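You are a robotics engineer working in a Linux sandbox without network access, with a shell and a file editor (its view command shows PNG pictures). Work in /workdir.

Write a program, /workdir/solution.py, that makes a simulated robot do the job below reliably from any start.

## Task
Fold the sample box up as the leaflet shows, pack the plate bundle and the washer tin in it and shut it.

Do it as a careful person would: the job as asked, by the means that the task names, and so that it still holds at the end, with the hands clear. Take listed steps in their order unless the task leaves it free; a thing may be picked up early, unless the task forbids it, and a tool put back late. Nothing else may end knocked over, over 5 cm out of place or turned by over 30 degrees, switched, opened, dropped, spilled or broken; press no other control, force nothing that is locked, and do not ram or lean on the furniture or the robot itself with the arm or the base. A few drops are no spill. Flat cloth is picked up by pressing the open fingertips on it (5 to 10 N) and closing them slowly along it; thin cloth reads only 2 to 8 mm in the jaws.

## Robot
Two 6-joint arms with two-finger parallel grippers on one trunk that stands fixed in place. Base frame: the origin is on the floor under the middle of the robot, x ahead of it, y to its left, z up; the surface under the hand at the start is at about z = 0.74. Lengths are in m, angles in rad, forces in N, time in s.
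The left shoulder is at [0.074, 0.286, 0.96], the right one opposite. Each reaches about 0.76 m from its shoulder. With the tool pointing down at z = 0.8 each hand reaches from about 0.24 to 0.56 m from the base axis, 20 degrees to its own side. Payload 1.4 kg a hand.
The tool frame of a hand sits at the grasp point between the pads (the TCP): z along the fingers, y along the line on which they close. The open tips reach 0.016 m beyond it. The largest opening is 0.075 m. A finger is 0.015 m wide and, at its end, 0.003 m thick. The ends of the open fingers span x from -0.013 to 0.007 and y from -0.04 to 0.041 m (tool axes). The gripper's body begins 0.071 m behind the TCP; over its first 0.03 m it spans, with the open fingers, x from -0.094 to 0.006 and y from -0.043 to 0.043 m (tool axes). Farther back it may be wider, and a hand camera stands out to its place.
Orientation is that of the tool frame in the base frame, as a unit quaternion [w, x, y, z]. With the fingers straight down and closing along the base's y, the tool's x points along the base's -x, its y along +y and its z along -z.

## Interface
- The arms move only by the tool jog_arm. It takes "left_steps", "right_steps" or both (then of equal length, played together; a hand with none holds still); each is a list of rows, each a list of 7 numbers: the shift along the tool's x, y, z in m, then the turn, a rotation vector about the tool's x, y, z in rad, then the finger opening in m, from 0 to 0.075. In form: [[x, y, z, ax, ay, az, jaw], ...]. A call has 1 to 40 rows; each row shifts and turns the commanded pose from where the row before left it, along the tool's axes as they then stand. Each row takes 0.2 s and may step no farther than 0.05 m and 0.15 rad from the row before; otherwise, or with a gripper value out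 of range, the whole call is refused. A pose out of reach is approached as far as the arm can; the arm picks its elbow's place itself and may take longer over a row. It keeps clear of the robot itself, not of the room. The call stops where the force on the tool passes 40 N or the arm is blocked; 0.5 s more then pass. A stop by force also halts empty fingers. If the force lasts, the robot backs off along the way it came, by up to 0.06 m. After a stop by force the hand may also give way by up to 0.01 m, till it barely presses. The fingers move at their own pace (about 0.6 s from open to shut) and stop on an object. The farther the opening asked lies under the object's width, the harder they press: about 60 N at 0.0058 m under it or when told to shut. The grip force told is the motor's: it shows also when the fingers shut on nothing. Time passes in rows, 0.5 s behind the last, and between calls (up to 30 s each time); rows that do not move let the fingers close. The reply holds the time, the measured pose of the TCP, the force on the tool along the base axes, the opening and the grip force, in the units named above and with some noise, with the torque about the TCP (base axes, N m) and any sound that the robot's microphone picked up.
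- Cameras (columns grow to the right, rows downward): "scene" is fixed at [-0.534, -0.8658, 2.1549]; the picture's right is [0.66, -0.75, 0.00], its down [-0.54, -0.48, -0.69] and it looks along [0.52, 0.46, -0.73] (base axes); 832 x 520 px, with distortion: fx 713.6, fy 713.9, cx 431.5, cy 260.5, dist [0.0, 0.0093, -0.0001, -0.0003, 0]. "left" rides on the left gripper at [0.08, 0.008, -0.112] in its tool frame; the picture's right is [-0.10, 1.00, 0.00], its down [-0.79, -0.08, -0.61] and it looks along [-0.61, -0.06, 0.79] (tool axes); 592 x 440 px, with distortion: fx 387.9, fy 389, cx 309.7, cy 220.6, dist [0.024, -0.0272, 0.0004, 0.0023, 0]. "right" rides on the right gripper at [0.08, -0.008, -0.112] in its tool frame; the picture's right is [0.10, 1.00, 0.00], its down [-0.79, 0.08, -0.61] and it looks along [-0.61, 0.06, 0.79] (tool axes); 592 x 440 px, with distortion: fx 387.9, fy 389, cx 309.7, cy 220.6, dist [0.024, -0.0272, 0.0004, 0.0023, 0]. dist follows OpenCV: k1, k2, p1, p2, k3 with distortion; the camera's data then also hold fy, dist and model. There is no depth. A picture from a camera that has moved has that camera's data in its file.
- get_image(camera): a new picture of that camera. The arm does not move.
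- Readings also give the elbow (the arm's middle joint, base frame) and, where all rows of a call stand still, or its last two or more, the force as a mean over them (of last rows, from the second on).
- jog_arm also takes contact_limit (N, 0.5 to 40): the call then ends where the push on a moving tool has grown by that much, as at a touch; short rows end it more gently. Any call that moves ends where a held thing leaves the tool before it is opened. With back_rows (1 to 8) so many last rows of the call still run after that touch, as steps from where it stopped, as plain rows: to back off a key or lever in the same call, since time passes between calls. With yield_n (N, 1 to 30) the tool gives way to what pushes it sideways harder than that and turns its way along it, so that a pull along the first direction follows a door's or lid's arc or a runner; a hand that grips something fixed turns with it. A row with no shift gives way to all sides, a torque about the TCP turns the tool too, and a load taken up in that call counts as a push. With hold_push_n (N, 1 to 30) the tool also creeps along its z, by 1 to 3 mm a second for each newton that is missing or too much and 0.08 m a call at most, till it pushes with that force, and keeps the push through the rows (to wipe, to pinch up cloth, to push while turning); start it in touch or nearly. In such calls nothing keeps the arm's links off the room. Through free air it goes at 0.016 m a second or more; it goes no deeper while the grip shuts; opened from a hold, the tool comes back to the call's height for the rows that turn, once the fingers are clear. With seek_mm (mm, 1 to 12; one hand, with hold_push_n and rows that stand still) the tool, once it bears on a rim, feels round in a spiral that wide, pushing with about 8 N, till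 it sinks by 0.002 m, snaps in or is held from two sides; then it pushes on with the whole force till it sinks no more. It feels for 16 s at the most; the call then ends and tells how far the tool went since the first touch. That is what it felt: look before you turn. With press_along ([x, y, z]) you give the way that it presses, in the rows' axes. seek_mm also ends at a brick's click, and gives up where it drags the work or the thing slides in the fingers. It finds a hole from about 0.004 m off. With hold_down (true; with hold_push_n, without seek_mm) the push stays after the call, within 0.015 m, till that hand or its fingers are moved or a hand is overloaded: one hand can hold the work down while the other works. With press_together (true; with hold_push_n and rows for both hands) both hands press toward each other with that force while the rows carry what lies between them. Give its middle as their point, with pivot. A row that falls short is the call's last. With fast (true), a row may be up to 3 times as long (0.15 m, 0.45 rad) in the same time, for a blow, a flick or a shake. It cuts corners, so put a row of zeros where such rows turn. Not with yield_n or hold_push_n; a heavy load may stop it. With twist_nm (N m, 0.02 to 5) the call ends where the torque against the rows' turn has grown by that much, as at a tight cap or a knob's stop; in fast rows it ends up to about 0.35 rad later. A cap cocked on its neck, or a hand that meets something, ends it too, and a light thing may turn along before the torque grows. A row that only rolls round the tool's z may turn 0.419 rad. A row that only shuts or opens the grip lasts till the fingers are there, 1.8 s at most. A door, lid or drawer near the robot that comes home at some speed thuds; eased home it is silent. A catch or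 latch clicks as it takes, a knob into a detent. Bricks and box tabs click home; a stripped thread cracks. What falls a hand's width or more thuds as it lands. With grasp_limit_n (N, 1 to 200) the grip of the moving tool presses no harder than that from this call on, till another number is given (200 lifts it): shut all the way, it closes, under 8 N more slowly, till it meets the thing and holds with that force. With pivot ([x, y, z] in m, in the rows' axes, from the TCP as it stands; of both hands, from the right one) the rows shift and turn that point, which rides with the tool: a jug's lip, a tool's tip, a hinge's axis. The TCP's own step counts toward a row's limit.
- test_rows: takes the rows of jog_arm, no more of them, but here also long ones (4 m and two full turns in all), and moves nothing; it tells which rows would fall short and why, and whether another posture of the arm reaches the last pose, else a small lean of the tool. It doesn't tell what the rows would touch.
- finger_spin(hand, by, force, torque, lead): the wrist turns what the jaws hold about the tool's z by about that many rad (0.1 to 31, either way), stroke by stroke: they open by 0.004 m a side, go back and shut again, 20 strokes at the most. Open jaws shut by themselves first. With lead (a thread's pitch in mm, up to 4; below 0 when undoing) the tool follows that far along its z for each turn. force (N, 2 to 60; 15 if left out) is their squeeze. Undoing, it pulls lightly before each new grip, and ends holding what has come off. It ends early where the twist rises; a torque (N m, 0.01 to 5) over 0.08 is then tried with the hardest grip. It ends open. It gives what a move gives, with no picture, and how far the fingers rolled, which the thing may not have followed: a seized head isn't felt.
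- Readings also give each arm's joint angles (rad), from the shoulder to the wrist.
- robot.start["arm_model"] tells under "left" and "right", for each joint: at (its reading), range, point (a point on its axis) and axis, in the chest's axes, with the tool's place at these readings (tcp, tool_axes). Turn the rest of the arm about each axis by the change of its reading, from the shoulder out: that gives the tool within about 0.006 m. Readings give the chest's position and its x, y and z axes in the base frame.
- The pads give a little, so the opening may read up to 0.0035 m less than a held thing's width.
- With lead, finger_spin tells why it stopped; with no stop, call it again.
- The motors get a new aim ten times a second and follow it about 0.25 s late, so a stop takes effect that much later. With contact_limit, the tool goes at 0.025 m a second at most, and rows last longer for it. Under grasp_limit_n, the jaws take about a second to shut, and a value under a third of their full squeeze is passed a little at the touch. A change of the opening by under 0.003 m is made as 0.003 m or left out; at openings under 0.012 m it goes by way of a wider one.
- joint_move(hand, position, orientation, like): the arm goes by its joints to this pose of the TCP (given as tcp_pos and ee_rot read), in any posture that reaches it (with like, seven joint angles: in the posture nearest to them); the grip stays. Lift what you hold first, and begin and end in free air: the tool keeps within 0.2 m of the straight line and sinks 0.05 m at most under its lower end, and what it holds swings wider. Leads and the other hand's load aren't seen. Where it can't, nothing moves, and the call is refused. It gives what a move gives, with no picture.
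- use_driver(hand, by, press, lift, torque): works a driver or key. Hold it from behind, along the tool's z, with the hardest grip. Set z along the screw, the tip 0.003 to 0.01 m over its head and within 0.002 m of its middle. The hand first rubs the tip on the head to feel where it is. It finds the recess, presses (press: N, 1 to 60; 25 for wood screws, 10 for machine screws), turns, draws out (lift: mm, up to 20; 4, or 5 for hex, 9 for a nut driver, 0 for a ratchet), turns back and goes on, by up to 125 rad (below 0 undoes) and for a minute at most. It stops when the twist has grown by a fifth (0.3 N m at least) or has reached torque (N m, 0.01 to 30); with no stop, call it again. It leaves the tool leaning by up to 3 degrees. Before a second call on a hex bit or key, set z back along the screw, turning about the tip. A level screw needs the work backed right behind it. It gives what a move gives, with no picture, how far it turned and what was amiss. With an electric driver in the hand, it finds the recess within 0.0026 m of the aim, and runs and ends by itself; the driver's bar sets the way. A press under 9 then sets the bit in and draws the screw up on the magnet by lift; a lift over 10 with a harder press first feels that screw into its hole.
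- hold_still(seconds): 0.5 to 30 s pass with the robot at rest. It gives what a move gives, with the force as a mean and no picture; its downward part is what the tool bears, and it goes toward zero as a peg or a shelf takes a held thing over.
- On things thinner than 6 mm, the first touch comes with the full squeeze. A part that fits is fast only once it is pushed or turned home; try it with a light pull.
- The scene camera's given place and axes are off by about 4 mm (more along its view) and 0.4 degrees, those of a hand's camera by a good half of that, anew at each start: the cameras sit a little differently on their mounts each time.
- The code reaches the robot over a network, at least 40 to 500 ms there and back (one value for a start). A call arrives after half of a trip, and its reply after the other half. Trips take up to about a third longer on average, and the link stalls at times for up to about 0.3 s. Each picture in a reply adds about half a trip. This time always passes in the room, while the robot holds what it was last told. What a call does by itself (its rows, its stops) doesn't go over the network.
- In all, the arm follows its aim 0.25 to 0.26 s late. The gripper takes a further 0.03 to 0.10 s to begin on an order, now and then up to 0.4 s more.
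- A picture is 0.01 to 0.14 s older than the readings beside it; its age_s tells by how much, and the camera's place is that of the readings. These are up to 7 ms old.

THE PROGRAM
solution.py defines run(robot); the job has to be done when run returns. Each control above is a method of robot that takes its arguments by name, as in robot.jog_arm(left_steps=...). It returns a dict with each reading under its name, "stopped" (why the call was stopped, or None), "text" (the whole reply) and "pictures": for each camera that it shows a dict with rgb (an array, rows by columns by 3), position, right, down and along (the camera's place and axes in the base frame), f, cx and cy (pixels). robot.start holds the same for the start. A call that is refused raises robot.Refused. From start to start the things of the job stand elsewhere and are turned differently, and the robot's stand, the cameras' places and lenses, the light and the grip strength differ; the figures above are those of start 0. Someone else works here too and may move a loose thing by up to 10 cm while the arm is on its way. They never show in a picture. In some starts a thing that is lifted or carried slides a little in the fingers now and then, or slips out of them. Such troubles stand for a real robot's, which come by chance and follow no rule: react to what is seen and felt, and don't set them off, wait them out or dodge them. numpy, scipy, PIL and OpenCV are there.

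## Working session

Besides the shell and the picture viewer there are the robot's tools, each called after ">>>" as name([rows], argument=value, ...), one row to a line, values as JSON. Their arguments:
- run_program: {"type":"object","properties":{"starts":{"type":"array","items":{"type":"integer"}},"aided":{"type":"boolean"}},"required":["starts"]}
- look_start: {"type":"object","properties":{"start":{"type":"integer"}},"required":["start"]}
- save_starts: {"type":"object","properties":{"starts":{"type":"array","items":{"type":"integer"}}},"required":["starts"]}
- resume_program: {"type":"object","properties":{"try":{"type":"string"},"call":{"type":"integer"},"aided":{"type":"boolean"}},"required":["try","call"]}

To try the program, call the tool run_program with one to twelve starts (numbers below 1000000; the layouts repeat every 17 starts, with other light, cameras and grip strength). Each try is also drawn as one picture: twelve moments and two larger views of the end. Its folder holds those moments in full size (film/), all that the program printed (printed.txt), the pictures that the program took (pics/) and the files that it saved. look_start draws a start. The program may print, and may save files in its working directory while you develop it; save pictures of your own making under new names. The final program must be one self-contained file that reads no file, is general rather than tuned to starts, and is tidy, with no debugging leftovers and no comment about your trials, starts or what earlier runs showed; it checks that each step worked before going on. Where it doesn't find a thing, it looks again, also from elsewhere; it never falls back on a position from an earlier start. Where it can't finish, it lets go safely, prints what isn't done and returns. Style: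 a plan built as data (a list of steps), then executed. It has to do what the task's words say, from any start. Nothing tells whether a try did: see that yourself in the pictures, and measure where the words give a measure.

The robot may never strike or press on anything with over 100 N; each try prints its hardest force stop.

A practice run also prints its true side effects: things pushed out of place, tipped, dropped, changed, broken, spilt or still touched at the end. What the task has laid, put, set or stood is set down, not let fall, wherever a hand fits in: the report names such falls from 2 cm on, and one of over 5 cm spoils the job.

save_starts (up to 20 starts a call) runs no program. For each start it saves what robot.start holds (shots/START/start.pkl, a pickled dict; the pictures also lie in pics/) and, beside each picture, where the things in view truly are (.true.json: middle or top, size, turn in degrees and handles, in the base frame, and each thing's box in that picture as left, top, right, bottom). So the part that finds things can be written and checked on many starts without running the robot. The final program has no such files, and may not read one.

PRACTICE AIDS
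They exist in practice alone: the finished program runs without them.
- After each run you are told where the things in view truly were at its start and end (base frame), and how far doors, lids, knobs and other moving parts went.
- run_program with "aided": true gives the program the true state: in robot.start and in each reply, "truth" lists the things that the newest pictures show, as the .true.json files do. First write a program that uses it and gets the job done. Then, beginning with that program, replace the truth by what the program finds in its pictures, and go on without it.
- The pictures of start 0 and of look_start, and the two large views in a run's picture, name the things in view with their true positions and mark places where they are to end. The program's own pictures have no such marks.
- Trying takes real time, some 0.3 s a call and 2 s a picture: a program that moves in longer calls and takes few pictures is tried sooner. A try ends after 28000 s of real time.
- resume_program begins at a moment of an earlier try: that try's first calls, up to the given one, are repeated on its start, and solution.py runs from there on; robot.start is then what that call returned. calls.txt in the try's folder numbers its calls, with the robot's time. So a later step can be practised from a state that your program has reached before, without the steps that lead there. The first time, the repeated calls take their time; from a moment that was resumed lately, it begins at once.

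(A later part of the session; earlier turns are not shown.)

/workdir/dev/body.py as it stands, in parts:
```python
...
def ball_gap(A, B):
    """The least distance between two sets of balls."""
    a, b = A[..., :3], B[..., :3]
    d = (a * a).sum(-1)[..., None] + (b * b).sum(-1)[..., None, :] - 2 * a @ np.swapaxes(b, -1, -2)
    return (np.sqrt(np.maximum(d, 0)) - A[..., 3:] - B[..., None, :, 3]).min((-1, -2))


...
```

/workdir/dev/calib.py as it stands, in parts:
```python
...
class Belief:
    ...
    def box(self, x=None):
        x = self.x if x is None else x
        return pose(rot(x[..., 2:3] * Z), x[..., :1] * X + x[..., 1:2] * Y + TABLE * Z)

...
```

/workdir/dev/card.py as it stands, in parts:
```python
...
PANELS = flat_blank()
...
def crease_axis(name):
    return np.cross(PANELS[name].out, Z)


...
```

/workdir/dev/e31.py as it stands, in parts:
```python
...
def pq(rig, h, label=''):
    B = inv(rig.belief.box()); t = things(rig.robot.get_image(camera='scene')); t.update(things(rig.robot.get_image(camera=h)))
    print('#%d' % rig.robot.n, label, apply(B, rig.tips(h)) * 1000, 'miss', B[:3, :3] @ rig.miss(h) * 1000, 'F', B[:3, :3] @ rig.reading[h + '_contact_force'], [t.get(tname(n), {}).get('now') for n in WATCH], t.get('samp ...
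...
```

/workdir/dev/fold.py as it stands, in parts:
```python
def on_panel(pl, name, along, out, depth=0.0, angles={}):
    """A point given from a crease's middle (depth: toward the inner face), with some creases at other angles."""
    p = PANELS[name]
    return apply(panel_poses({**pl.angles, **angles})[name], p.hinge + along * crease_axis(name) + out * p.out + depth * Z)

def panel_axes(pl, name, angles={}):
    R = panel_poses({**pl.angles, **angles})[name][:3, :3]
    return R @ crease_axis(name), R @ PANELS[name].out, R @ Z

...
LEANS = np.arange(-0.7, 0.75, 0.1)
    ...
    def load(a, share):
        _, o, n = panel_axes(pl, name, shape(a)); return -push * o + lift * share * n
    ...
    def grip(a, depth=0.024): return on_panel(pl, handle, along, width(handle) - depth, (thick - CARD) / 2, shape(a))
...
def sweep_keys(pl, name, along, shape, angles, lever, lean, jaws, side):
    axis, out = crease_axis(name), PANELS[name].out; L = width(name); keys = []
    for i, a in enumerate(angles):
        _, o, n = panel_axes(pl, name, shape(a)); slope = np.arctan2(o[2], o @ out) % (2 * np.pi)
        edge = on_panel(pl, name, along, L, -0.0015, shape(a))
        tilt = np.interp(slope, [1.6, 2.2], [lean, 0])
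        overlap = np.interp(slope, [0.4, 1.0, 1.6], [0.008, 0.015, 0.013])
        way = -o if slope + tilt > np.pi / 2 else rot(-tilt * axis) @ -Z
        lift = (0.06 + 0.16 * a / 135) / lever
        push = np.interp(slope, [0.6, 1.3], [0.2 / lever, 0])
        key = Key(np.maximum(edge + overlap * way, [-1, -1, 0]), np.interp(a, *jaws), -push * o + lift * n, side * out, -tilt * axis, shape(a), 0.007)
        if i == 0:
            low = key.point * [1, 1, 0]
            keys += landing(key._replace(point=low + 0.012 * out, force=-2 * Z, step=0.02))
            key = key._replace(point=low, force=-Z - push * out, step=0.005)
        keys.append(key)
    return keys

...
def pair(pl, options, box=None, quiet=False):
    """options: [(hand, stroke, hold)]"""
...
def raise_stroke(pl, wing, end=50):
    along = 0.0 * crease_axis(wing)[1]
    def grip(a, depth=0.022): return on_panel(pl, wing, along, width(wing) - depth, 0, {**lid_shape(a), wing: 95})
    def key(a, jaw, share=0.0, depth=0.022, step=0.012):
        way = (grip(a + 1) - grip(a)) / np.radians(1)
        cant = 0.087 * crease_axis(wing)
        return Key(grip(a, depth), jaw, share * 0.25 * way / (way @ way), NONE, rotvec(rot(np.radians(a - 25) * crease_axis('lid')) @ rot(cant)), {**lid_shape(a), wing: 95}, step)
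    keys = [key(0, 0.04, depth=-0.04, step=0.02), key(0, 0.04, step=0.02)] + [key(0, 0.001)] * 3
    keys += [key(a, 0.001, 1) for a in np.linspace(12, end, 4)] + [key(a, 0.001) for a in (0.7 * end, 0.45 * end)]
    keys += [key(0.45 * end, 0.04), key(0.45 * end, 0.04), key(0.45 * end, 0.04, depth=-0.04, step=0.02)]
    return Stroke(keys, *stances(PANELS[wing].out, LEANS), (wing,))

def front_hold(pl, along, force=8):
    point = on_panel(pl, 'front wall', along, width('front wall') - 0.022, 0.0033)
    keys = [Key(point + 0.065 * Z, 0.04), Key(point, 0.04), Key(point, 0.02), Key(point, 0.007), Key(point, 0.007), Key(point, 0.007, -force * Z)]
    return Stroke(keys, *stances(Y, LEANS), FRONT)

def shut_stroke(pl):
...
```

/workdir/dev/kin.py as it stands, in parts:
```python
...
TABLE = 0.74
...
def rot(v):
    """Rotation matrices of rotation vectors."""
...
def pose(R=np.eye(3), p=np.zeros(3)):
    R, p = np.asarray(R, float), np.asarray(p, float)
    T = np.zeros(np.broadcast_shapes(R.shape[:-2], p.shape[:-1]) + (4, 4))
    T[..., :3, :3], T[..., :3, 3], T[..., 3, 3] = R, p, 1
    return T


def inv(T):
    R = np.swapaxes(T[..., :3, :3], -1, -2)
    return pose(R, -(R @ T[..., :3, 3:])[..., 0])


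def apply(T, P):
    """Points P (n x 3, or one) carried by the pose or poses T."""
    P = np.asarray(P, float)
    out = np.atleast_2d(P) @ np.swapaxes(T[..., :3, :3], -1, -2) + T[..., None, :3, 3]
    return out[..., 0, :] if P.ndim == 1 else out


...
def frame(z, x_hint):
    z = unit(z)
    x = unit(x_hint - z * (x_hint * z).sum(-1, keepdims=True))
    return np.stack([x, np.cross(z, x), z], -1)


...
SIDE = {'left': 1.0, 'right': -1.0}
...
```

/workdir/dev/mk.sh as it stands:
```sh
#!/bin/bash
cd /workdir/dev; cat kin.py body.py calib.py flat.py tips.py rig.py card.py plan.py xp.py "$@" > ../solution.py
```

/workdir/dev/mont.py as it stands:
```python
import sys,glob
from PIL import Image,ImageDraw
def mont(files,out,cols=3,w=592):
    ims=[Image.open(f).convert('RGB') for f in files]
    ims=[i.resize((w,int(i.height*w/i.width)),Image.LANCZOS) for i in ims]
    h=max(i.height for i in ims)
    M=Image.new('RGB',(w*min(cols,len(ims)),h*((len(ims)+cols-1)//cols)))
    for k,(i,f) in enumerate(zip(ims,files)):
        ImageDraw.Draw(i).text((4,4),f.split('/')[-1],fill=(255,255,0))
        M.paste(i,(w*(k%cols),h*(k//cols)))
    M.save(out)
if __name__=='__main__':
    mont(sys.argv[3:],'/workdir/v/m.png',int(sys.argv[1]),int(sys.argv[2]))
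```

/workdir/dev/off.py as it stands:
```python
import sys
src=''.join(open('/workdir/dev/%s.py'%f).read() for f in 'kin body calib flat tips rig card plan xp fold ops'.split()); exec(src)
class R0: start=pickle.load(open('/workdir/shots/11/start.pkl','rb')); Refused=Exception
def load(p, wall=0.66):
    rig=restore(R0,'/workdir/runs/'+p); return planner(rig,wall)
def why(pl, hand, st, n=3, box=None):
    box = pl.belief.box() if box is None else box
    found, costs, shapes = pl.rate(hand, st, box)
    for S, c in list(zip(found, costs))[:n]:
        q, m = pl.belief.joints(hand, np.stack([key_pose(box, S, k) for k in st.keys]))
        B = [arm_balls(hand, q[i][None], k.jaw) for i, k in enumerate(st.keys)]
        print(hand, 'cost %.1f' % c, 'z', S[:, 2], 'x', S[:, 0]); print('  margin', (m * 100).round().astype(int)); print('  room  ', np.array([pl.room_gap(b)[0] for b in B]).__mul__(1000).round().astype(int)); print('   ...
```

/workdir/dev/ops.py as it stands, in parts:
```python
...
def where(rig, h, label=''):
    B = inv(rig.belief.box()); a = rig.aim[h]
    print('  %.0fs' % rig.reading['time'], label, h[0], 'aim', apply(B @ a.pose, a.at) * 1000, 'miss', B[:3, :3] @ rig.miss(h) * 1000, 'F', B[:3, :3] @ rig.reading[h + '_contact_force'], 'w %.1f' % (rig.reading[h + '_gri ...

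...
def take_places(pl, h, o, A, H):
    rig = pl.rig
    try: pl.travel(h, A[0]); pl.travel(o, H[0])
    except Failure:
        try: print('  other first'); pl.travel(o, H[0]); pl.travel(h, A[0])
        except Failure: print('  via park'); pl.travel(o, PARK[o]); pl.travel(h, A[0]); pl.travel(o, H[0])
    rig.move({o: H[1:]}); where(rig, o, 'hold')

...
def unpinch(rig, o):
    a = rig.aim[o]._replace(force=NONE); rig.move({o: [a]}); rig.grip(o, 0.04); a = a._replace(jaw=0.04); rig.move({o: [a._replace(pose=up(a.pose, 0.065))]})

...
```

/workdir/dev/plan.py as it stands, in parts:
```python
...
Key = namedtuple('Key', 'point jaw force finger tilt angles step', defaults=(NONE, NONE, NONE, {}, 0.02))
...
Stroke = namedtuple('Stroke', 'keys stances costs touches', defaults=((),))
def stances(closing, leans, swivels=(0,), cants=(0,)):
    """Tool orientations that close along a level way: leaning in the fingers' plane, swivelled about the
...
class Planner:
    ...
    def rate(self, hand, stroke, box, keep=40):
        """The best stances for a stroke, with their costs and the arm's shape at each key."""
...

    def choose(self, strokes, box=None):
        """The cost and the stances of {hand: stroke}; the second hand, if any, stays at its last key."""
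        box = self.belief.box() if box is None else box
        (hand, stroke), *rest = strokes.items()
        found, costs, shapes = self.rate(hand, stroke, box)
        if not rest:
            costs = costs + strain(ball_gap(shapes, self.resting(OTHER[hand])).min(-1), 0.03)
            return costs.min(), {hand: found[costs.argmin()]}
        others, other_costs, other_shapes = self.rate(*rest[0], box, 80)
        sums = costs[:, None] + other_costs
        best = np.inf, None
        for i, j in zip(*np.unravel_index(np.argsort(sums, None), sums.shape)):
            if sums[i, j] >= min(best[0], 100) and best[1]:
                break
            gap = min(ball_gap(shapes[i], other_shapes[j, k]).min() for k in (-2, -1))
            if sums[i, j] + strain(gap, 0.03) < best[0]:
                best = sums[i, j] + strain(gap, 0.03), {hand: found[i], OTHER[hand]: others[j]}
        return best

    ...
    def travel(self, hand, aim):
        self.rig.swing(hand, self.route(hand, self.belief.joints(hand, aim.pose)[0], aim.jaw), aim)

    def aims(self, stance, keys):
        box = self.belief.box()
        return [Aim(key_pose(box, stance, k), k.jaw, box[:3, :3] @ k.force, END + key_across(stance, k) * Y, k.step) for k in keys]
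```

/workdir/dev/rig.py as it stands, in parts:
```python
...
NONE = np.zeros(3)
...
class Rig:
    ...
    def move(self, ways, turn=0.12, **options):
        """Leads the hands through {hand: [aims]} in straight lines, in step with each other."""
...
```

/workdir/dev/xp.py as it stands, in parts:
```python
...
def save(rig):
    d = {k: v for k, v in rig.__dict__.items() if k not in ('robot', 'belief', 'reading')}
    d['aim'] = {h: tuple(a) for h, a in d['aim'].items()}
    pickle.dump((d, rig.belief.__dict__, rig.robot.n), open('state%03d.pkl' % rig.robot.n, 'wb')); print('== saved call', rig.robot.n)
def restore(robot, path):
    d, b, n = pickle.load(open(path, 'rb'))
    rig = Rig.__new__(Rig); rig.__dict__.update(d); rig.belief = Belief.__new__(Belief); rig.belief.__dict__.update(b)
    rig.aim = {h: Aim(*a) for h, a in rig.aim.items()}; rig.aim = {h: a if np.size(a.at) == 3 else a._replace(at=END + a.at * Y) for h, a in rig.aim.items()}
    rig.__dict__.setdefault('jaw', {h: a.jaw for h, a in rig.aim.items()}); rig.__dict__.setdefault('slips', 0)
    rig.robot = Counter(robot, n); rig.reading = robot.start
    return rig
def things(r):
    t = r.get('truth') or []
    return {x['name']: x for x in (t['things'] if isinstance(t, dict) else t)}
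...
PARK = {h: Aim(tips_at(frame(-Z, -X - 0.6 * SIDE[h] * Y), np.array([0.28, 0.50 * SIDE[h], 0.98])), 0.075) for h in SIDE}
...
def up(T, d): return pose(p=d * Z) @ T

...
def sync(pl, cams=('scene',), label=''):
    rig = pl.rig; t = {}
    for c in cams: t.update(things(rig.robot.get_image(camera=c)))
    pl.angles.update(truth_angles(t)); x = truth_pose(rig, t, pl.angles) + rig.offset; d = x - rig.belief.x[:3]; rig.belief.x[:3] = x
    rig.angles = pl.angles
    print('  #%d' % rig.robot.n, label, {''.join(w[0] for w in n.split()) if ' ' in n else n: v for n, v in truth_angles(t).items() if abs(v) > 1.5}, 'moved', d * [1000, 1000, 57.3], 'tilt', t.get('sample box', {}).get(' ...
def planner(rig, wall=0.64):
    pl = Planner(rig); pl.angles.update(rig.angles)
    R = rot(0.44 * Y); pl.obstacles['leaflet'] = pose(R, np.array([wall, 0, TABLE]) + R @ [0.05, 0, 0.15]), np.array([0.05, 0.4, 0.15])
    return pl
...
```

>>> resume_program(try="060_start11", call=292, aided=true)

```text
start 11: the program ran to its end; ended at 869 s after 55 calls; force stops 0; side effects: sample box lid is still touched; picture: runs/061_start11/film.png
truly, at the start (base frame, m): sample box middle [0.434, 0.087, 0.741], turned -180.0 degrees; plate bundle middle [0.375, -0.301, 0.748], turned -54.0 degrees; sample box inside top [0.434, 0.085, 0.743], turned -180.0 degrees; washer tin middle [0.567, -0.323, 0.748], turned -119.0 degrees; folded work shirt middle [0.49, 0.546, 0.769], turned -89.0 degrees; sample box inner wall middle [0.434, 0.257, 0.741], turned to -0.0 degrees (shut 90.0, open 0.0); sample box right front ear middle [0.32, 0.194, 0.741], turned to -0.0 degrees (shut 90.0, open 0.0); folded work shirt middle [0.507, 0.551, 0.749], turned -91.0 degrees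; sample box wall top middle [0.434, 0.227, 0.741], turned to -0.0 degrees (shut 90.0, open 0.0); sample box front wall middle [0.434, 0.196, 0.741], turned to -0.0 degrees (shut 90.0, open 0.0); top tool cabinet drawer middle [-0.1, -0.717, 0.872], slid to 0.0 (shut 0.0, open 0.375); sample box lid flap middle [0.435, -0.226, 0.741], turned to 0.0 degrees (shut 90.0, open 0.0); sample box right side middle [0.32, 0.087, 0.741], turned to -0.0 degrees (shut 90.0, open 0.0); sample box left front ear middle [0.548, 0.195, 0.741], turned to -0.0 degrees (shut 90.0, open 0.0); second tool cabinet drawer middle [-0.1, -0.717, 0.779], slid to 0.0 (shut 0.0, open 0.375); sample box right lid wing middle [0.331, -0.13, 0.741], turned to 0.0 degrees (shut 90.0, open 0.0)
truly, at the end (base frame, m): sample box middle [0.379, 0.276, 0.741], turned -174.0 degrees; plate bundle middle [0.375, -0.301, 0.748], turned -54.0 degrees; sample box inside top [0.38, 0.274, 0.743], turned -174.0 degrees; washer tin middle [0.567, -0.323, 0.748], turned -119.0 degrees; sample box lid flap middle [0.391, 0.168, 0.911], turned to 100.9 degrees (shut 90.0, open 0.0); sample box lid middle [0.393, 0.145, 0.839], turned to 67.7 degrees (shut 90.0, open 0.0); sample box right lid wing middle [0.31, 0.157, 0.842], turned to 90.9 degrees (shut 90.0, open 0.0); sample box right back ear middle [0.331, 0.19, 0.769], turned to 85.4 degrees (shut 90.0, open 0.0); sample box back wall middle [0.391, 0.17, 0.752], turned to 22.5 degrees (shut 90.0, open 0.0); sample box left back ear middle [0.445, 0.202, 0.769], turned to 86.1 degrees (shut 90.0, open 0.0); sample box right side middle [0.293, 0.267, 0.769], turned to 89.7 degrees (shut 90.0, open 0.0); sample box left side middle [0.465, 0.285, 0.769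], turned to 90.3 degrees (shut 90.0, open 0.0); sample box wall top middle [0.371, 0.354, 0.797], turned to 89.1 degrees (shut 90.0, open 0.0); sample box inner wall middle [0.372, 0.35, 0.769], turned to 90.1 degrees (shut 90.0, open 0.0); sample box front wall middle [0.371, 0.358, 0.769], turned to 89.5 degrees (shut 90.0, open 0.0); sample box right front ear middle [0.314, 0.348, 0.769], turned to 89.6 degrees (shut 90.0, open 0.0)
truly, parts that move: sample box inner wall turns from 90 (shut) to 0 (open) degrees: -0 at the start, -0 to 90.5 on the way, 90.1 at the end; sample box right front ear turns from 90 (shut) to 0 (open) degrees: -0 at the start, -0 to 90 on the way, 89.6 at the end; sample box wall top turns from 90 (shut) to 0 (open) degrees: -0 at the start, -0 to 90.3 on the way, 89.1 at the end; sample box front wall turns from 90 (shut) to 0 (open) degrees: -0 at the start, -0 to 90.3 on the way, 89.5 at the end; top tool cabinet drawer slides from 0 (shut) to 375 (open) mm: 0 at the start, 0 to 0 on the way, 0 at the end; sample box lid flap turns from 90 (shut) to 0 (open) degrees: 0 at the start, 0 to 101.6 on the way, 100.9 at the end; sample box right side turns from 90 (shut) to 0 (open) degrees: -0 at the start, -0 to 89.8 on the way, 89.7 at the end; sample box left front ear turns from 90 (shut) to 0 (open) degrees: -0 at the start, -0 to 90 on the way, 89.8 at the end
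pair right cost 0.05 [ 0.  -0.3 -1. ] [ 0.   1.  -0.3] hold [ 30.  -78.6  34.6] [-0.  0. -1.] [ 1.  0. -0.] time 0.2
  other first
  789s hold l aim [ 30.  -78.6  34.6] miss [ 2.5 -0.4 -4.8] F [0.1 0.6 8.2] w 9.2 lag 14mm 2deg
#298 up [ 78.3 149.3 121.3] miss [-1.7  2.5  1.9] F [ 2.7  3.4 -1.8] [41.5, 6.7, 101.5, 101.4, 95.3, 87.0, 86.3] 2
  #303  {'fw': 89.6, 'wt': 90.0, 'iw': 90.5, 'bw': 13.0, 'flap': 101.5, 'rs': 89.8, 'rw': 91.0, 'rfe': 89.6, 'rbe': 85.4, 'ls': 90.4, 'lfe': 89.6} moved [ 1.1 -0.6  0.5] tilt 0
== saved call 303
cost 115.29144387322934
#307  [ -2.6 224.1 136.5] miss [-2.6 -0.1  4.4] F [ 0.   0.8 -0.8] [None, 8.8, 101.4, 101.4, 91.0, 86.8, 86.0] 1
#310  [ -1.7 109.6 191.6] miss [-1.7 -0.3  3. ] F [ 0.6  1.5 -1.1] [74.2, 10.8, 101.4, None, 91.0, 88.8, 88.6] 1
#313  [ -1.   18.5 177.4] miss [-1.  -2.8  3.2] F [ 0.5  2.4 -0.4] [90.4, 28.6, 101.4, 101.4, 91.0, 90.0, None] 0
== saved call 313
== saved call 317
#320  [  0.6  -5.5 161. ] miss [ 0.6 -3.6  2.8] F [ 0.6  1.5 -0.4] [57.5, 15.8, 100.6, 94.0, 90.9, 87.9, 87.5] 0
#323  [ -0.3 -23.7 143.7] miss [-0.3 -2.7  5.9] F [1.4 1.  1.5] [59.4, 20.1, 100.6, None, 90.9, 88.0, 87.7] 0
#326  [ -6.1 -54.6 144.6] miss [ -6.1 -16.1  30.8] F [1.2 1.7 4.8] [53.0, 37.9, 100.6, None, 90.9, 87.7, 87.2] 0
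#329  [ -3.5 -57.1 105.2] miss [-3.5 -9.5 18.1] F [1.4 2.7 3.5] [12.2, 91.1, 100.9, None, 90.5, 85.9, 85.9] 3
#332  [-10.6 -66.5  98. ] miss [-10.6 -15.6  38.8] F [ 4.8  4.3 10.1] [-0.0, 100.7, 100.9, None, 90.5, 97.2, 102.2] 0
== saved call 332
#335 5 [-13.  -66.8  99.4] miss [-13.  -15.9  40.1] F [ 0.2 -0.  14.4] [-0.1, 101.0, 100.9, None, 90.7, 99.1, 104.9] 0
#338 12 [-11.9 -68.4  98.5] miss [-11.9 -17.5  39.2] F [ 1.7  1.6 19.6] [-0.2, 101.3, 100.9, 94.3, 91.0, 101.6, 108.1] 0
#341 20 [-11.  -67.9  97.2] miss [-11.  -17.   37.9] F [ 1.1  0.2 20.5] [-0.2, 101.4, 100.9, 94.3, 91.2, 102.1, 108.5] 0
#344  [ -0.9 -48.6 158.6] miss [-0.9  2.3 -0.7] F [ 0.2  0.4 -1. ] [22.5, 67.7, 100.9, None, 90.9, 86.1, 85.4] 0
#347  [ -0.9 -48.6 158.6] miss [-0.9  2.3 -0.7] F [ 0.2  0.4 -1. ] [22.5, 67.7, 100.9, None, 90.9, 86.1, 85.4] 0
== saved call 347
```

```bash
cd /workdir/dev; cat > e32.py <<'E'
WATCH = ['back wall', 'lid', 'flap', 'left wing', 'right wing', 'left back ear', 'right back ear']
def pack(pl, name, spot, axis, wide):
    rig = pl.rig; h = 'right'; t = things(rig.robot.get_image(camera='scene'))[name]; B = rig.belief.box()
    off = rig.offset; c = np.array([t['centre'][0] + off[0], t['centre'][1] + off[1], TABLE]); yaw = np.radians(t['yaw'])
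    best = (np.inf,)
    for turn in ([0] if name[0] == 'p' else np.arange(0, 3.1, 0.4)):
        item = inv(B) @ pose(rot((yaw + turn) * Z), c); p = item[:3, 3] + 0.003 * Z
        pick = Stroke([Key(p + 0.08 * Z, 0.075), Key(p + 0.02 * Z, 0.075), Key(p, 0.075, step=0.006)], *stances(item[:3, 1], LEANS), ('base',))
        for S, cost, _ in zip(*pl.rate(h, pick, B, 6)):
            for way in (1, -1):
                R = rot((np.arctan2(axis[1], axis[0]) - np.arctan2(item[1, 1], item[0, 1]) + (way < 0) * np.pi) * Z) @ S; q = np.r_[spot, 0.0065]
                put = Stroke([Key(q + 0.1 * Z, wide - 0.01), Key(q + 0.012 * Z, wide - 0.01), Key(q, wide - 0.01, step=0.004), Key(q, wide + 0.012), Key(q + 0.1 * Z, wide + 0.012)], R[None], np.zeros(1), ('base',))
                total = cost + pl.rate(h, put, B)[1][0]
                if total < best[0]: best = total, pl.aims(S, pick.keys), pl.aims(R, put.keys)
    print(name, 'cost %.2f' % best[0]); _, A, P = best
    pl.travel(h, A[0]); rig.robot.hold_still(seconds=1); rig.move({h: A[1:]}); where(rig, h); w = rig.grip(h, 0.0, 8, grasp_limit_n=35); print('  width %.1f' % (w * 1000))
    rig.move({h: [A[0]._replace(jaw=0.0)]}); r = rig.robot.hold_still(seconds=1); print('  weight', r['right_contact_force'], r['right_grip_width']); rig.robot.get_image(camera=h)
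    P = [a._replace(jaw=0.0) for a in P[:3]] + P[3:]
    pl.travel(h, P[0]); where(rig, h); rig.move({h: P[1:3]}); where(rig, h); rig.grip(h, P[3].jaw, 5); rig.move({h: P[4:]}, grasp_limit_n=200)
    t = things(rig.robot.get_image(camera=h)).get(name); print('  lies', t and (apply(inv(B), np.array(t['centre']) + np.r_[off[:2], 0]) * 1000, t['yaw']))
def run(robot):
    rig = restore(robot, '/workdir/runs/060_start11/state292.pkl'); pl = planner(rig, 0.66)
    pl.travel('left', PARK['left'])
    pack(pl, 'plate bundle', (0.03, 0.015), X, 0.047); save(rig); pack(pl, 'washer tin', (-0.035, 0.015), Y, 0.054); sync(pl, ('right', 'scene')); save(rig)
    h, o, st, A, H = pair(pl, [('right', raise_stroke(pl, w), front_hold(pl, a)) for w in ('right wing',) for a in (-0.03, 0.03)]); take_places(pl, h, o, A, H)
    rig.move({h: A[1:9]}); rig.robot.hold_still(seconds=4)
    rig.move({h: A[9:]}); sync(pl, (h, o, 'scene')); save(rig)
    st = shut_stroke(pl); cost, R = pl.choose({h: st}); A = pl.aims(R[h], st.keys); print('cost', cost)
    pl.travel(h, A[0]); rig.move({h: A[1:12]}); pq(rig, h); rig.robot.hold_still(seconds=6); pq(rig, h); save(rig)
    unpinch(rig, o); pq(rig, h); pl.angles.update(st.keys[11].angles); pl.travel(o, PARK[o]); sync(pl, ('scene', h)); save(rig)
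    A = pl.aims(R[h], st.keys)
    for a in A[12:]: rig.move({h: [a]}); pq(rig, h)
    save(rig)
    for F in (5, 12, 20): rig.move({h: [A[-1]._replace(force=-F * Z)] * 2}); pq(rig, h, F)
    rig.move({h: [A[-1]._replace(force=NONE), A[-1]._replace(force=NONE, pose=up(A[-1].pose, 0.1))]}); pq(rig, h); rig.robot.hold_still(seconds=8); pq(rig, h); save(rig)
E
sed -n '2,4p' e31.py >> ops.py; ./mk.sh fold.py ops.py e32.py; tail -3 ops.py
```

```text
def pq(rig, h, label=''):
    B = inv(rig.belief.box()); t = things(rig.robot.get_image(camera='scene')); t.update(things(rig.robot.get_image(camera=h)))
    print('#%d' % rig.robot.n, label, apply(B, rig.tips(h)) * 1000, 'miss', B[:3, :3] @ rig.miss(h) * 1000, 'F', B[:3, :3] @ rig.reading[h + '_contact_force'], [t.get(tname(n), {}).get('now') for n in WATCH], t.get('sample box', {}).get('tilt'))
```

>>> resume_program(try="060_start11", call=292, aided=true)

```text
start 11: the program ran to its end; ended at 953 s after 87 calls; force stops 0; side effects: plate bundle was let fall 4 cm into its place; picture: runs/062_start11/film.png
truly, at the start (base frame, m): sample box middle [0.434, 0.087, 0.741], turned -180.0 degrees; plate bundle middle [0.375, -0.301, 0.748], turned -54.0 degrees; sample box inside top [0.434, 0.085, 0.743], turned -180.0 degrees; washer tin middle [0.567, -0.323, 0.748], turned -119.0 degrees; folded work shirt middle [0.49, 0.546, 0.769], turned -89.0 degrees; sample box inner wall middle [0.434, 0.257, 0.741], turned to -0.0 degrees (shut 90.0, open 0.0); sample box right front ear middle [0.32, 0.194, 0.741], turned to -0.0 degrees (shut 90.0, open 0.0); folded work shirt middle [0.507, 0.551, 0.749], turned -91.0 degrees; sample box wall top middle [0.434, 0.227, 0.741], turned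 to -0.0 degrees (shut 90.0, open 0.0); sample box front wall middle [0.434, 0.196, 0.741], turned to -0.0 degrees (shut 90.0, open 0.0); top tool cabinet drawer middle [-0.1, -0.717, 0.872], slid to 0.0 (shut 0.0, open 0.375); sample box lid flap middle [0.435, -0.226, 0.741], turned to 0.0 degrees (shut 90.0, open 0.0); sample box right side middle [0.32, 0.087, 0.741], turned to -0.0 degrees (shut 90.0, open 0.0); sample box left front ear middle [0.548, 0.195, 0.741], turned to -0.0 degrees (shut 90.0, open 0.0); second tool cabinet drawer middle [-0.1, -0.717, 0.779], slid to 0.0 (shut 0.0, open 0.375); sample box right lid wing middle [0.331, -0.13, 0.741], turned to 0.0 degrees (shut 90.0, open 0.0)
truly, at the end (base frame, m): sample box middle [0.392, 0.099, 0.741], turned -175.0 degrees; plate bundle middle [0.342, -0.327, 0.748], turned -49.0 degrees; sample box inside top [0.392, 0.097, 0.743], turned -175.0 degrees; washer tin middle [0.425, 0.087, 0.751], turned -174.0 degrees; sample box lid flap middle [0.397, 0.042, 0.921], turned to 101.2 degrees (shut 90.0, open 0.0); sample box wall top middle [0.384, 0.177, 0.797], turned to 89.5 degrees (shut 90.0, open 0.0); sample box inner wall middle [0.385, 0.173, 0.769], turned to 89.8 degrees (shut 90.0, open 0.0); sample box front wall middle [0.384, 0.181, 0.769], turned to 89.5 degrees (shut 90.0, open 0.0); sample box right front ear middle [0.327, 0.172, 0.769], turned to 89.6 degrees (shut 90.0, open 0.0); sample box lid middle [0.401, 0.002, 0.858], turned to 55.1 degrees (shut 90.0, open 0.0); sample box right lid wing middle [0.318, 0.016, 0.855], turned to 90.8 degrees (shut 90.0, open 0.0); sample box left lid wing middle [0.477, 0.03, 0.855], turned to 101.3 degrees (shut 90.0, open 0.0); sample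 box right side middle [0.306, 0.091, 0.769], turned to 89.6 degrees (shut 90.0, open 0.0); sample box left side middle [0.478, 0.107, 0.769], turned to 90.3 degrees (shut 90.0, open 0.0); sample box right back ear middle [0.342, 0.014, 0.769], turned to 86.9 degrees (shut 90.0, open 0.0); sample box left back ear middle [0.456, 0.025, 0.769], turned to 87.4 degrees (shut 90.0, open 0.0)
truly, parts that move: sample box inner wall turns from 90 (shut) to 0 (open) degrees: -0 at the start, -0 to 90.2 on the way, 89.8 at the end; sample box right front ear turns from 90 (shut) to 0 (open) degrees: -0 at the start, -0 to 90 on the way, 89.6 at the end; sample box wall top turns from 90 (shut) to 0 (open) degrees: -0 at the start, -0 to 90.4 on the way, 89.5 at the end; sample box front wall turns from 90 (shut) to 0 (open) degrees: -0 at the start, -0 to 90.4 on the way, 89.5 at the end; top tool cabinet drawer slides from 0 (shut) to 375 (open) mm: 0 at the start, 0 to 0 on the way, 0 at the end; sample box lid flap turns from 90 (shut) to 0 (open) degrees: 0 at the start, 0 to 102.9 on the way, 101.2 at the end; sample box right side turns from 90 (shut) to 0 (open) degrees: -0 at the start, -0 to 89.8 on the way, 89.6 at the end; sample box left front ear turns from 90 (shut) to 0 (open) degrees: -0 at the start, -0 to 90 on the way, 89.6 at the end
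] w 52.4 lag 6mm 1deg
  849s  r aim [-35.   15.    7.3] miss [ 4.4  1.  -0.9] F [-0.1  0.4  1.6] w 52.4 lag 4mm 0deg
  lies (array([-32.3,  15.7,  11. ]), -173.0)
  #325  {'fw': 89.5, 'wt': 90.3, 'iw': 89.0, 'rs': 89.8, 'rfe': 89.6, 'rbe': 84.7, 'ls': 90.4, 'lw': 101.4, 'lfe': 89.6, 'lbe': 86.0} moved [ 0.   0.1 -0. ] tilt 0
== saved call 325
pair right cost 0.05 [ 0.  -0.3 -1. ] [ 0.   1.  -0.3] hold [ 30.  -78.6  34.6] [-0.  0. -1.] [ 1.  0. -0.] time 0.2
  866s hold l aim [ 30.  -78.6  34.6] miss [ 0.5 -1.3 -1.6] F [ 0.7  0.8 10.8] w 9.2 lag 16mm 2deg
  #334  {'fw': 89.6, 'wt': 90.3, 'iw': 90.1, 'bw': 13.9, 'flap': 101.5, 'rs': 89.7, 'rw': 91.0, 'rfe': 89.6, 'rbe': 85.4, 'ls': 90.4, 'lfe': 89.6} moved [0.8 0.1 0.4] tilt 0
== saved call 334
cost 115.3078314697183
#338  [  1.5  18.7 173.1] miss [ 1.5 -1.9 -0.7] F [1.5 2.3 0.2] [90.4, 29.5, 101.5, 101.4, 91.0, 90.0, 90.0] 0
#341  [  1.5  18.7 173.1] miss [ 1.5 -1.9 -0.7] F [1.5 2.3 0.2] [90.4, 29.6, 101.5, 101.4, 91.0, 90.0, None] 0
== saved call 341
#346  [  0.9  19.3 173.4] miss [ 0.9 -1.3 -0.5] F [1.1 2.  1. ] [90.4, 26.6, 99.0, None, 91.0, 90.0, None] 0
  #349  {'fw': 89.5, 'wt': 89.5, 'iw': 89.7, 'bw': 90.4, 'lid': 26.6, 'flap': 102.1, 'rs': 89.7, 'rw': 90.9, 'rfe': 89.6, 'ls': 90.3, 'lw': 101.3, 'lbe': 90.0} moved [-2.2  6.9 -0.9] tilt 0
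== saved call 349
#352  [  0.2  -1.8 156.5] miss [ 0.2  0.5 -1.3] F [-0.1  1.1 -0.2] [90.4, 40.6, 101.9, 101.3, 90.9, 90.0, None] 0
#355  [  0.  -20.7 136.6] miss [ 0.   0.7 -0.8] F [0.8 2.2 0.6] [90.4, 53.0, 101.8, None, 90.9, 90.0, None] 0
#358  [  0.  -37.1 110.1] miss [ 0.   1.6 -3.4] F [0.6 1.4 1. ] [90.4, 67.1, 101.5, None, 90.9, 90.0, None] 0
#361  [ -0.3 -44.7  85.5] miss [-0.3  3.  -1.6] F [0.1 0.6 1.1] [90.4, 78.9, 101.4, 101.3, 90.9, 90.0, None] 0
#364  [ -0.3 -47.6  56.8] miss [-0.3  3.3 -2.5] F [-0.7 -0.   0.7] [90.4, 92.1, 101.2, 101.3, 90.9, 90.0, None] 0
== saved call 364
#367 5 [ -0.2 -48.7  56.3] miss [-0.2  2.2 -3. ] F [-1.   0.6  5.7] [90.4, 92.5, 102.0, None, 90.9, 90.0, None] 0
#370 12 [ -1.2 -49.4  56.7] miss [-1.2  1.5 -2.5] F [-0.7 -1.9 13.1] [90.4, 92.6, 102.4, None, 90.9, 90.0, None] 0
#373 20 [ -0.7 -49.4  56.4] miss [-0.7  1.5 -2.9] F [ 0.9  0.6 12.9] [90.4, 92.6, 102.9, None, 90.9, 90.0, None] 0
#376  [ -2.  -49.1 156.6] miss [-2.   1.8 -2.6] F [-0.3  0.5 -0.2] [None, 55.1, 101.2, 101.3, 90.8, 87.4, 86.9] 0
#379  [ -2.  -49.1 156.6] miss [-2.   1.8 -2.6] F [-0.3  0.5 -0.2] [None, 55.1, 101.2, 101.3, 90.8, 87.4, 86.9] 0
== saved call 379
```

```bash
cd /workdir; head -16 runs/062_start11/printed.txt | cut -c1-220; ls runs/062_start11/pics | grep png | tr '\n' ' '; cd runs/062_start11/pics; python3 /workdir/dev/mont.py 3 440 $(ls *right.png | head -4) $(ls *scene.png | tail -3 | head -1) $(ls *right.png | tail -3 | head -1)
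```

```text
plate bundle cost 0.02
  798s  r aim [ 65.7 385.6   3.4] miss [-0.9  1.5  0.6] F [ 0.4 -0.3 -0.6] w 74.8 lag 5mm 1deg
  width 46.4
  !! #299 stopped in row 5 (right hand): the held thing left the tool; the comma
  weight [0.9, -0.5, -0.5] 0.0
  817s  r aim [ 30.   15.  106.9] miss [ 1.  -0.8 -0.8] F [2.7 1.6 0.6] w 0.0 lag 1mm 1deg
  820s  r aim [30.  15.   6.9] miss [ 1.7 -1.6 -0.3] F [-1.6 -1.8  0. ] w 0.0 lag 4mm 1deg
  lies (array([101.6, 407.5,   8. ]), -49.0)
== saved call 310
washer tin cost 0.08
  834s  r aim [-122.3  430.4    3.8] miss [ 1.4  0.5 -1.8] F [ 1.4 -0.6  1.2] w 75.0 lag 3mm 0deg
  width 52.4
  weight [1.0, 0.4, -1.5] 0.0524
  846s  r aim [-35.   15.  107.3] miss [ 1.5 -1.3  0.4] F [ 2.6  2.5 -1.8] w 52.4 lag 6mm 1deg
  849s  r aim [-35.   15.    7.3] miss [ 4.4  1.  -0.9] F [-0.1  0.4  1.6] w 52.4 lag 4mm 0deg
  lies (array([-32.3,  15.7,  11. ]), -173.0)
359_scene.png 361_scene.png 372_right.png 377_right.png 378_scene.png 385_right.png 390_right.png 391_right.png 392_scene.png 399_right.png 400_left.png 401_scene.png 404_scene.png 405_right.png 407_scene.png 408_right.png 412_scene.png 413_right.png 415_scene.png 416_right.png 418_scene.png 419_right.png 421_scene.png 422_right.png 424_scene.png 425_right.png 427_scene.png 428_right.png 430_scene.png 431_right.png 433_scene.png 434_right.png 436_scene.png 437_right.png 439_scene.png 440_right.png 442_scene.png 443_right.png 445_scene.png 446_right.png 
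```

View /workdir/v/m.png

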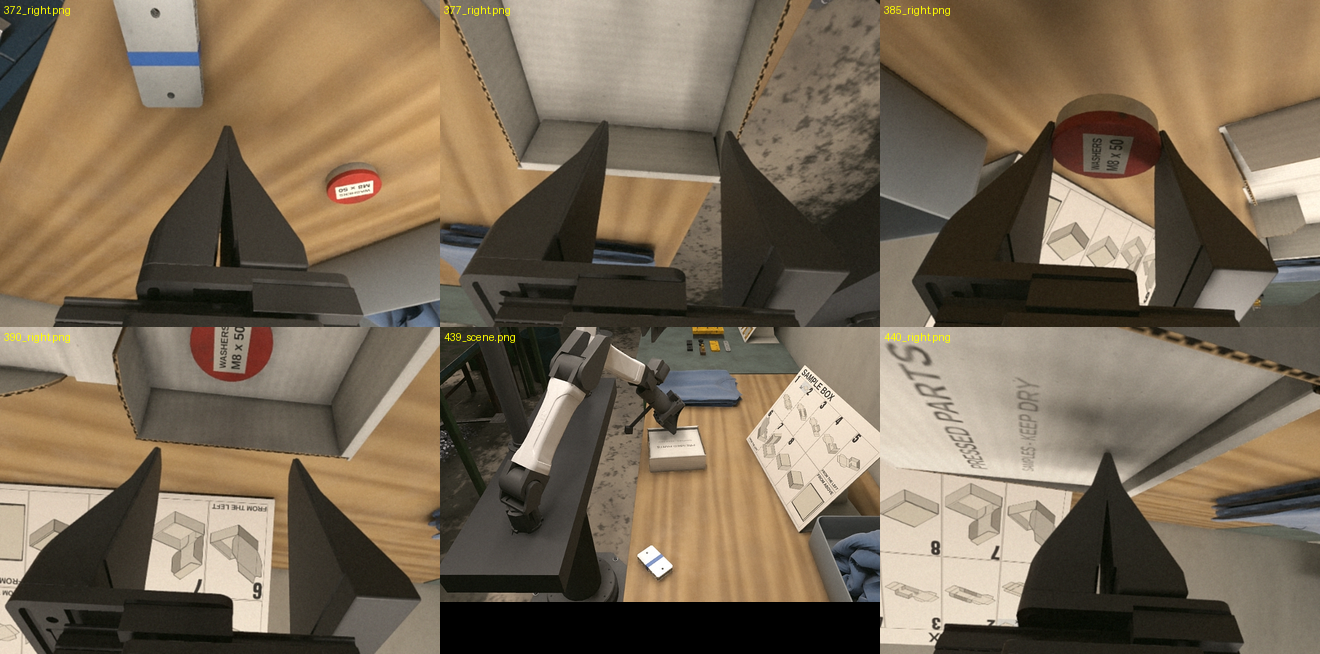

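```bash
cd /workdir/dev; python3 - <<'E'
s=open('plan.py').read()
s=s.replace('''    def choose(self, strokes, box=None):''','''    def choose(self, strokes, box=None, together=False):''')
s=s.replace('''            gap = min(ball_gap(shapes[i], other_shapes[j, k]).min() for k in (-2, -1))
''','''            gap = ball_gap(shapes[i], other_shapes[j]).min() if together else min(ball_gap(shapes[i], other_shapes[j, k]).min() for k in (-2, -1))
''')
open('plan.py','w').write(s)
s=open('fold.py').read()
s=s.replace("lift = (0.06 + 0.16 * a / 135) / lever","lift = (0.1 + 0.12 * a / 135) / lever")
s=s.replace("""    keys = [key(0, 0.04, depth=-0.04, step=0.02), key(0, 0.04, step=0.02)] + [key(0, 0.001)] * 3
    keys += [key(a, 0.001, 1) for a in np.linspace(12, end, 4)] + [key(a, 0.001) for a in (0.7 * end, 0.45 * end)]
    keys += [key(0.45 * end, 0.04), key(0.45 * end, 0.04), key(0.45 * end, 0.04, depth=-0.04, step=0.02)]""","""    keys = [key(0, 0.075, depth=-0.04, step=0.02), key(0, 0.075, step=0.02)] + [key(0, 0.03), key(0, 0.001), key(0, 0.001)]
    keys += [key(a, 0.001, 1) for a in np.linspace(12, end, 4)] + [key(a, 0.001) for a in (0.7 * end, 0.45 * end)]
    keys += [key(0.45 * end, 0.04), key(0.45 * end, 0.075), key(0.45 * end, 0.075, depth=-0.04, step=0.02)]""")
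s+='''
def tuck_stroke(pl, wing, end=66, folded=100):
    out = PANELS[wing].out; along = 0.028 * crease_axis(wing)[1]
    now = {n: pl.angles[n] for n in ('back wall', 'lid')}
    def key(shape, w, force, away=0.0, step=0.01):
        shape = {**shape, 'left wing': w, 'right wing': w}
        return Key(on_panel(pl, wing, along, 0.031, -0.0045, shape) + away * out, 0.0, np.array(force, float), NONE, NONE, shape, step)
    w0 = pl.angles[wing]; first = key(now, w0, NONE, 0.02, 0.02)
    keys = [first._replace(point=first.point + 0.05 * Z + 0.01 * out), first, key(now, w0, NONE), key(now, folded, -4.5 * out)]
    lid0 = max(now['lid'], 25)
    for b, a in [(now['back wall'] + (92 - now['back wall']) * s, now['lid'] + (lid0 - now['lid']) * s) for s in (0.33, 0.67, 1)] + [(92, a) for a in np.linspace(lid0, end, 5)[1:]]:
        shape = {'back wall': b, 'lid': a}; _, o, n = panel_axes(pl, 'lid', shape)
        keys.append(key(shape, folded, -4.5 * out + 0.6 * n - 0.4 * Z))
    last = key(shape, 88, NONE, 0.02)
    keys += [last, last._replace(point=last.point + 0.06 * Z)]
    found = np.array([frame(-Z * np.cos(lean) - out * np.sin(lean) + back * Y, rot(roll * Z) @ X) for lean in (0.25, 0.4, 0.55) for back in (-0.4, -0.2, 0, 0.2, 0.4) for roll in np.arange(0, 6.28, 0.3927)])
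    return Stroke(keys, found, 0.5 * found[:, 1, 2] ** 2, ('base',))
'''
open('fold.py','w').write(s)
E
python3 - <<'E'
exec(open('/workdir/dev/off.py').read())
pl=load('062_start11/state334.pkl'); pl.angles.update({'back wall':52,'lid':15,'left wing':57,'right wing':57})
for w in ('left wing','right wing'):
    for h in SIDE: print(w); why(pl,h,tuck_stroke(pl,w),1)
for a,b in (('left','right'),('right','left')):
    t=time.time(); print(a, pl.choose({a:tuck_stroke(pl,'left wing'), b:tuck_stroke(pl,'right wing')},together=True), time.time()-t)
E
```

```text
left wing
left cost 381.2 z [ 0.2  0.4 -0.9] x [-0.7  0.7  0.1]
  margin [-127  -83  -85  -87  -78  -69  -60  -57  -54  -52  -52  -50  -50]
  room   [53 46 63 75 82 86 88 88 87 86 84 79 84]
  box    [ 23   3  -5  -1  -2  -5  -5  -4  -4  -5  -7   0 147]
left wing
right cost 575.9 z [ 0.2 -0.4 -0.9] x [-0.9 -0.4 -0.1]
  margin [-185  -93  -94  -97 -106 -102  -95  -93  -91  -89  -89 -146 -197]
  room   [52 46 47 68 59 47 44 41 38 35 32 31 40]
  box    [13 -6 -5 -6 -7 -4 -5 -5 -5 -4 -3 -5 42]
right wing
left cost 1.3 z [-0.5  0.  -0.9] x [ 0. -1. -0.]
  margin [36 55 57 60 69 81 94 93 86 80 76 73 84]
  room   [56 60 71 83 92 84 69 60 53 48 44 21 41]
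  box    [43 26  9 11  8  6  5  4  3  3  3 29 55]
right wing
right cost 1.5 z [-0.5  0.  -0.9] x [-0.  1.  0.]
  margin [73 94 97 96 87 80 77 78 80 81 82 87 69]
  room   [92 58 70 88 88 80 66 56 48 43 42 16 38]
  box    [36 21  3  8  7  6  5  4  4  4  3 27 45]
left (np.float64(384.1103391783727), {'left': array([[-0.7,  0.6,  0.2],
       [ 0.7,  0.6,  0.4],
       [ 0.1,  0.4, -0.9]]), 'right': array([[-0. ,  0.9, -0.5],
       [ 1. ,  0. ,  0. ],
       [ 0. , -0.5, -0.9]])}) 0.5013823509216309
right (np.float64(688.1747403051424), {'right': array([[-0.9, -0.3,  0.2],
       [-0.4,  0.8, -0.4],
       [-0.1, -0.4, -0.9]]), 'left': array([[ 0. , -0.9, -0.5],
       [-1. , -0. ,  0. ],
       [-0. ,  0.5, -0.9]])}) 0.4940803050994873
```

```bash
cd /workdir/dev; sed -i 's/for back in (-0.4, -0.2, 0, 0.2, 0.4)/for back in (-0.9, -0.6, -0.3, 0, 0.3, 0.6, 0.9)/' fold.py; python3 - <<'E'
exec(open('/workdir/dev/off.py').read())
pl=load('062_start11/state334.pkl'); pl.angles.update({'back wall':52,'lid':15,'left wing':57,'right wing':57})
for x,y,yaw in ((.39,.09,180),(.36,.09,180),(.4,.09,200),(.4,.09,215),(.4,.09,230),(.4,.05,230),(.4,.05,250),(.36,.0,270),(.42,.0,90)):
    B=pl.belief.box(np.array([x,y,np.radians(yaw)]))
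    a,b=('left','right') if yaw!=90 else ('right','left')
    c,R=pl.choose({a:tuck_stroke(pl,'left wing'), b:tuck_stroke(pl,'right wing')},B,together=True)
    print(x,y,yaw,'%.1f'%c,[(h,R[h][:,2],R[h][:,0]) for h in R])
why(pl,'left',tuck_stroke(pl,'left wing'),1,pl.belief.box(np.array([.4,.09,np.radians(230)])))
E
```

```text
0.39 0.09 180 221.6 [('left', array([ 0.2,  0.7, -0.7]), array([-0.2,  0.7,  0.6])), ('right', array([-0.5, -0.3, -0.8]), array([-0.2,  1. , -0.2]))]
0.36 0.09 180 320.3 [('left', array([ 0.3,  0.7, -0.7]), array([-0.3,  0.7,  0.6])), ('right', array([-0.2,  0. , -1. ]), array([ 0.4,  0.9, -0.1]))]
0.4 0.09 200 218.6 [('left', array([ 0.2,  0.7, -0.7]), array([0.4, 0.6, 0.7])), ('right', array([-0.2, -0.7, -0.7]), array([ 0.9, -0.3,  0.1]))]
0.4 0.09 215 109.5 [('left', array([ 0.3,  0.7, -0.7]), array([0.7, 0.3, 0.6])), ('right', array([-0.3, -0.5, -0.8]), array([ 0.2, -0.9,  0.5]))]
0.4 0.09 230 107.0 [('left', array([ 0.3,  0.5, -0.8]), array([0.6, 0.5, 0.6])), ('right', array([-0.3, -0.5, -0.8]), array([-0.2, -0.8,  0.6]))]
0.4 0.05 230 109.4 [('left', array([ 0.3,  0.7, -0.7]), array([0.7, 0.3, 0.6])), ('right', array([-0.4,  0. , -0.9]), array([ 0.3, -0.9, -0.1]))]
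0.4 0.05 250 109.0 [('left', array([ 0.4,  0.5, -0.7]), array([0.8, 0.1, 0.6])), ('right', array([-0.5,  0. , -0.9]), array([-0.6, -0.8,  0.3]))]
0.36 0.0 270 109.9 [('left', array([ 0.2,  0.5, -0.8]), array([-0.7, -0.5, -0.5])), ('right', array([-0.5,  0. , -0.9]), array([-0.8, -0.4,  0.5]))]
0.42 0.0 90 109.6 [('right', array([ 0.2,  0. , -1. ]), array([0.9, 0.4, 0.2])), ('left', array([-0.2,  0. , -1. ]), array([ 0.9,  0.4, -0.2]))]
left cost 0.1 z [ 0.3  0.5 -0.8] x [0.6 0.5 0.6]
  margin [28 32 28 24 30 37 44 47 49 51 52 58 58]
  room   [74 75 79 84 91 96 99 99 98 96 94 92 98]
  box    [153 128 109 104  78  49  26  20  16  15  12  29  60]
```

```bash
cd /workdir/dev; python3 - <<'E'
exec(open('/workdir/dev/off.py').read())
pl=load('062_start11/state334.pkl'); pl.angles.update({'back wall':52,'lid':15,'left wing':57,'right wing':57})
for x,y,yaw in ((.39,.09,180),(.36,.09,180),(.4,.09,200),(.4,.09,215),(.4,.09,230),(.4,.05,230),(.4,.05,250),(.36,.0,270),(.42,.0,90)):
    pl.belief.x[:3]=x,y,np.radians(yaw)
    a,b=('left','right') if yaw!=90 else ('right','left')
    c,R=pl.choose({a:tuck_stroke(pl,'left wing'), b:tuck_stroke(pl,'right wing')},together=True)
    print(x,y,yaw,'%.1f'%c,pl.rate(a,tuck_stroke(pl,'left wing'),pl.belief.box())[1][0].round(1),[(h,R[h][:,2],R[h][:,0]) for h in R])
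E
```

```text
0.39 0.09 180 327.1 219.5 [('left', array([ 0.2,  0.7, -0.7]), array([-0.2,  0.7,  0.6])), ('right', array([-0.5,  0. , -0.9]), array([-0.,  1.,  0.]))]
0.36 0.09 180 321.3 209.3 [('left', array([ 0.3,  0.7, -0.7]), array([-0.3,  0.7,  0.6])), ('right', array([-0.4,  0. , -0.9]), array([-0.,  1.,  0.]))]
0.4 0.09 200 111.7 109.0 [('left', array([ 0.2,  0.7, -0.7]), array([0.4, 0.6, 0.7])), ('right', array([-0.5, -0.3, -0.8]), array([-0.2,  1. , -0.2]))]
0.4 0.09 215 106.2 104.3 [('left', array([ 0.2,  0.7, -0.7]), array([0.9, 0.1, 0.3])), ('right', array([-0.5, -0.3, -0.8]), array([-0.2,  1. , -0.2]))]
0.4 0.09 230 104.8 103.3 [('left', array([ 0.4,  0.7, -0.6]), array([0.6, 0.3, 0.7])), ('right', array([-0.5,  0. , -0.9]), array([-0.,  1.,  0.]))]
0.4 0.05 230 105.9 103.6 [('left', array([ 0.3,  0.7, -0.7]), array([0.9, 0. , 0.4])), ('right', array([-0.5,  0. , -0.9]), array([-0.,  1.,  0.]))]
0.4 0.05 250 4.9 3.1 [('left', array([ 0.4,  0.7, -0.6]), array([ 0.9, -0. ,  0.5])), ('right', array([-0.5,  0. , -0.9]), array([-0.6, -0.8,  0.3]))]
0.36 0.0 270 104.8 104.1 [('left', array([ 0.5,  0. , -0.9]), array([ 0.8, -0.4,  0.5])), ('right', array([-0.5,  0. , -0.9]), array([-0.8, -0.4,  0.5]))]
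0.42 0.0 90 105.7 1.2 [('right', array([ 0.4, -0.5, -0.7]), array([0.8, 0.5, 0.2])), ('left', array([-0.5,  0.3, -0.8]), array([-0.8,  0.3,  0.6]))]
```

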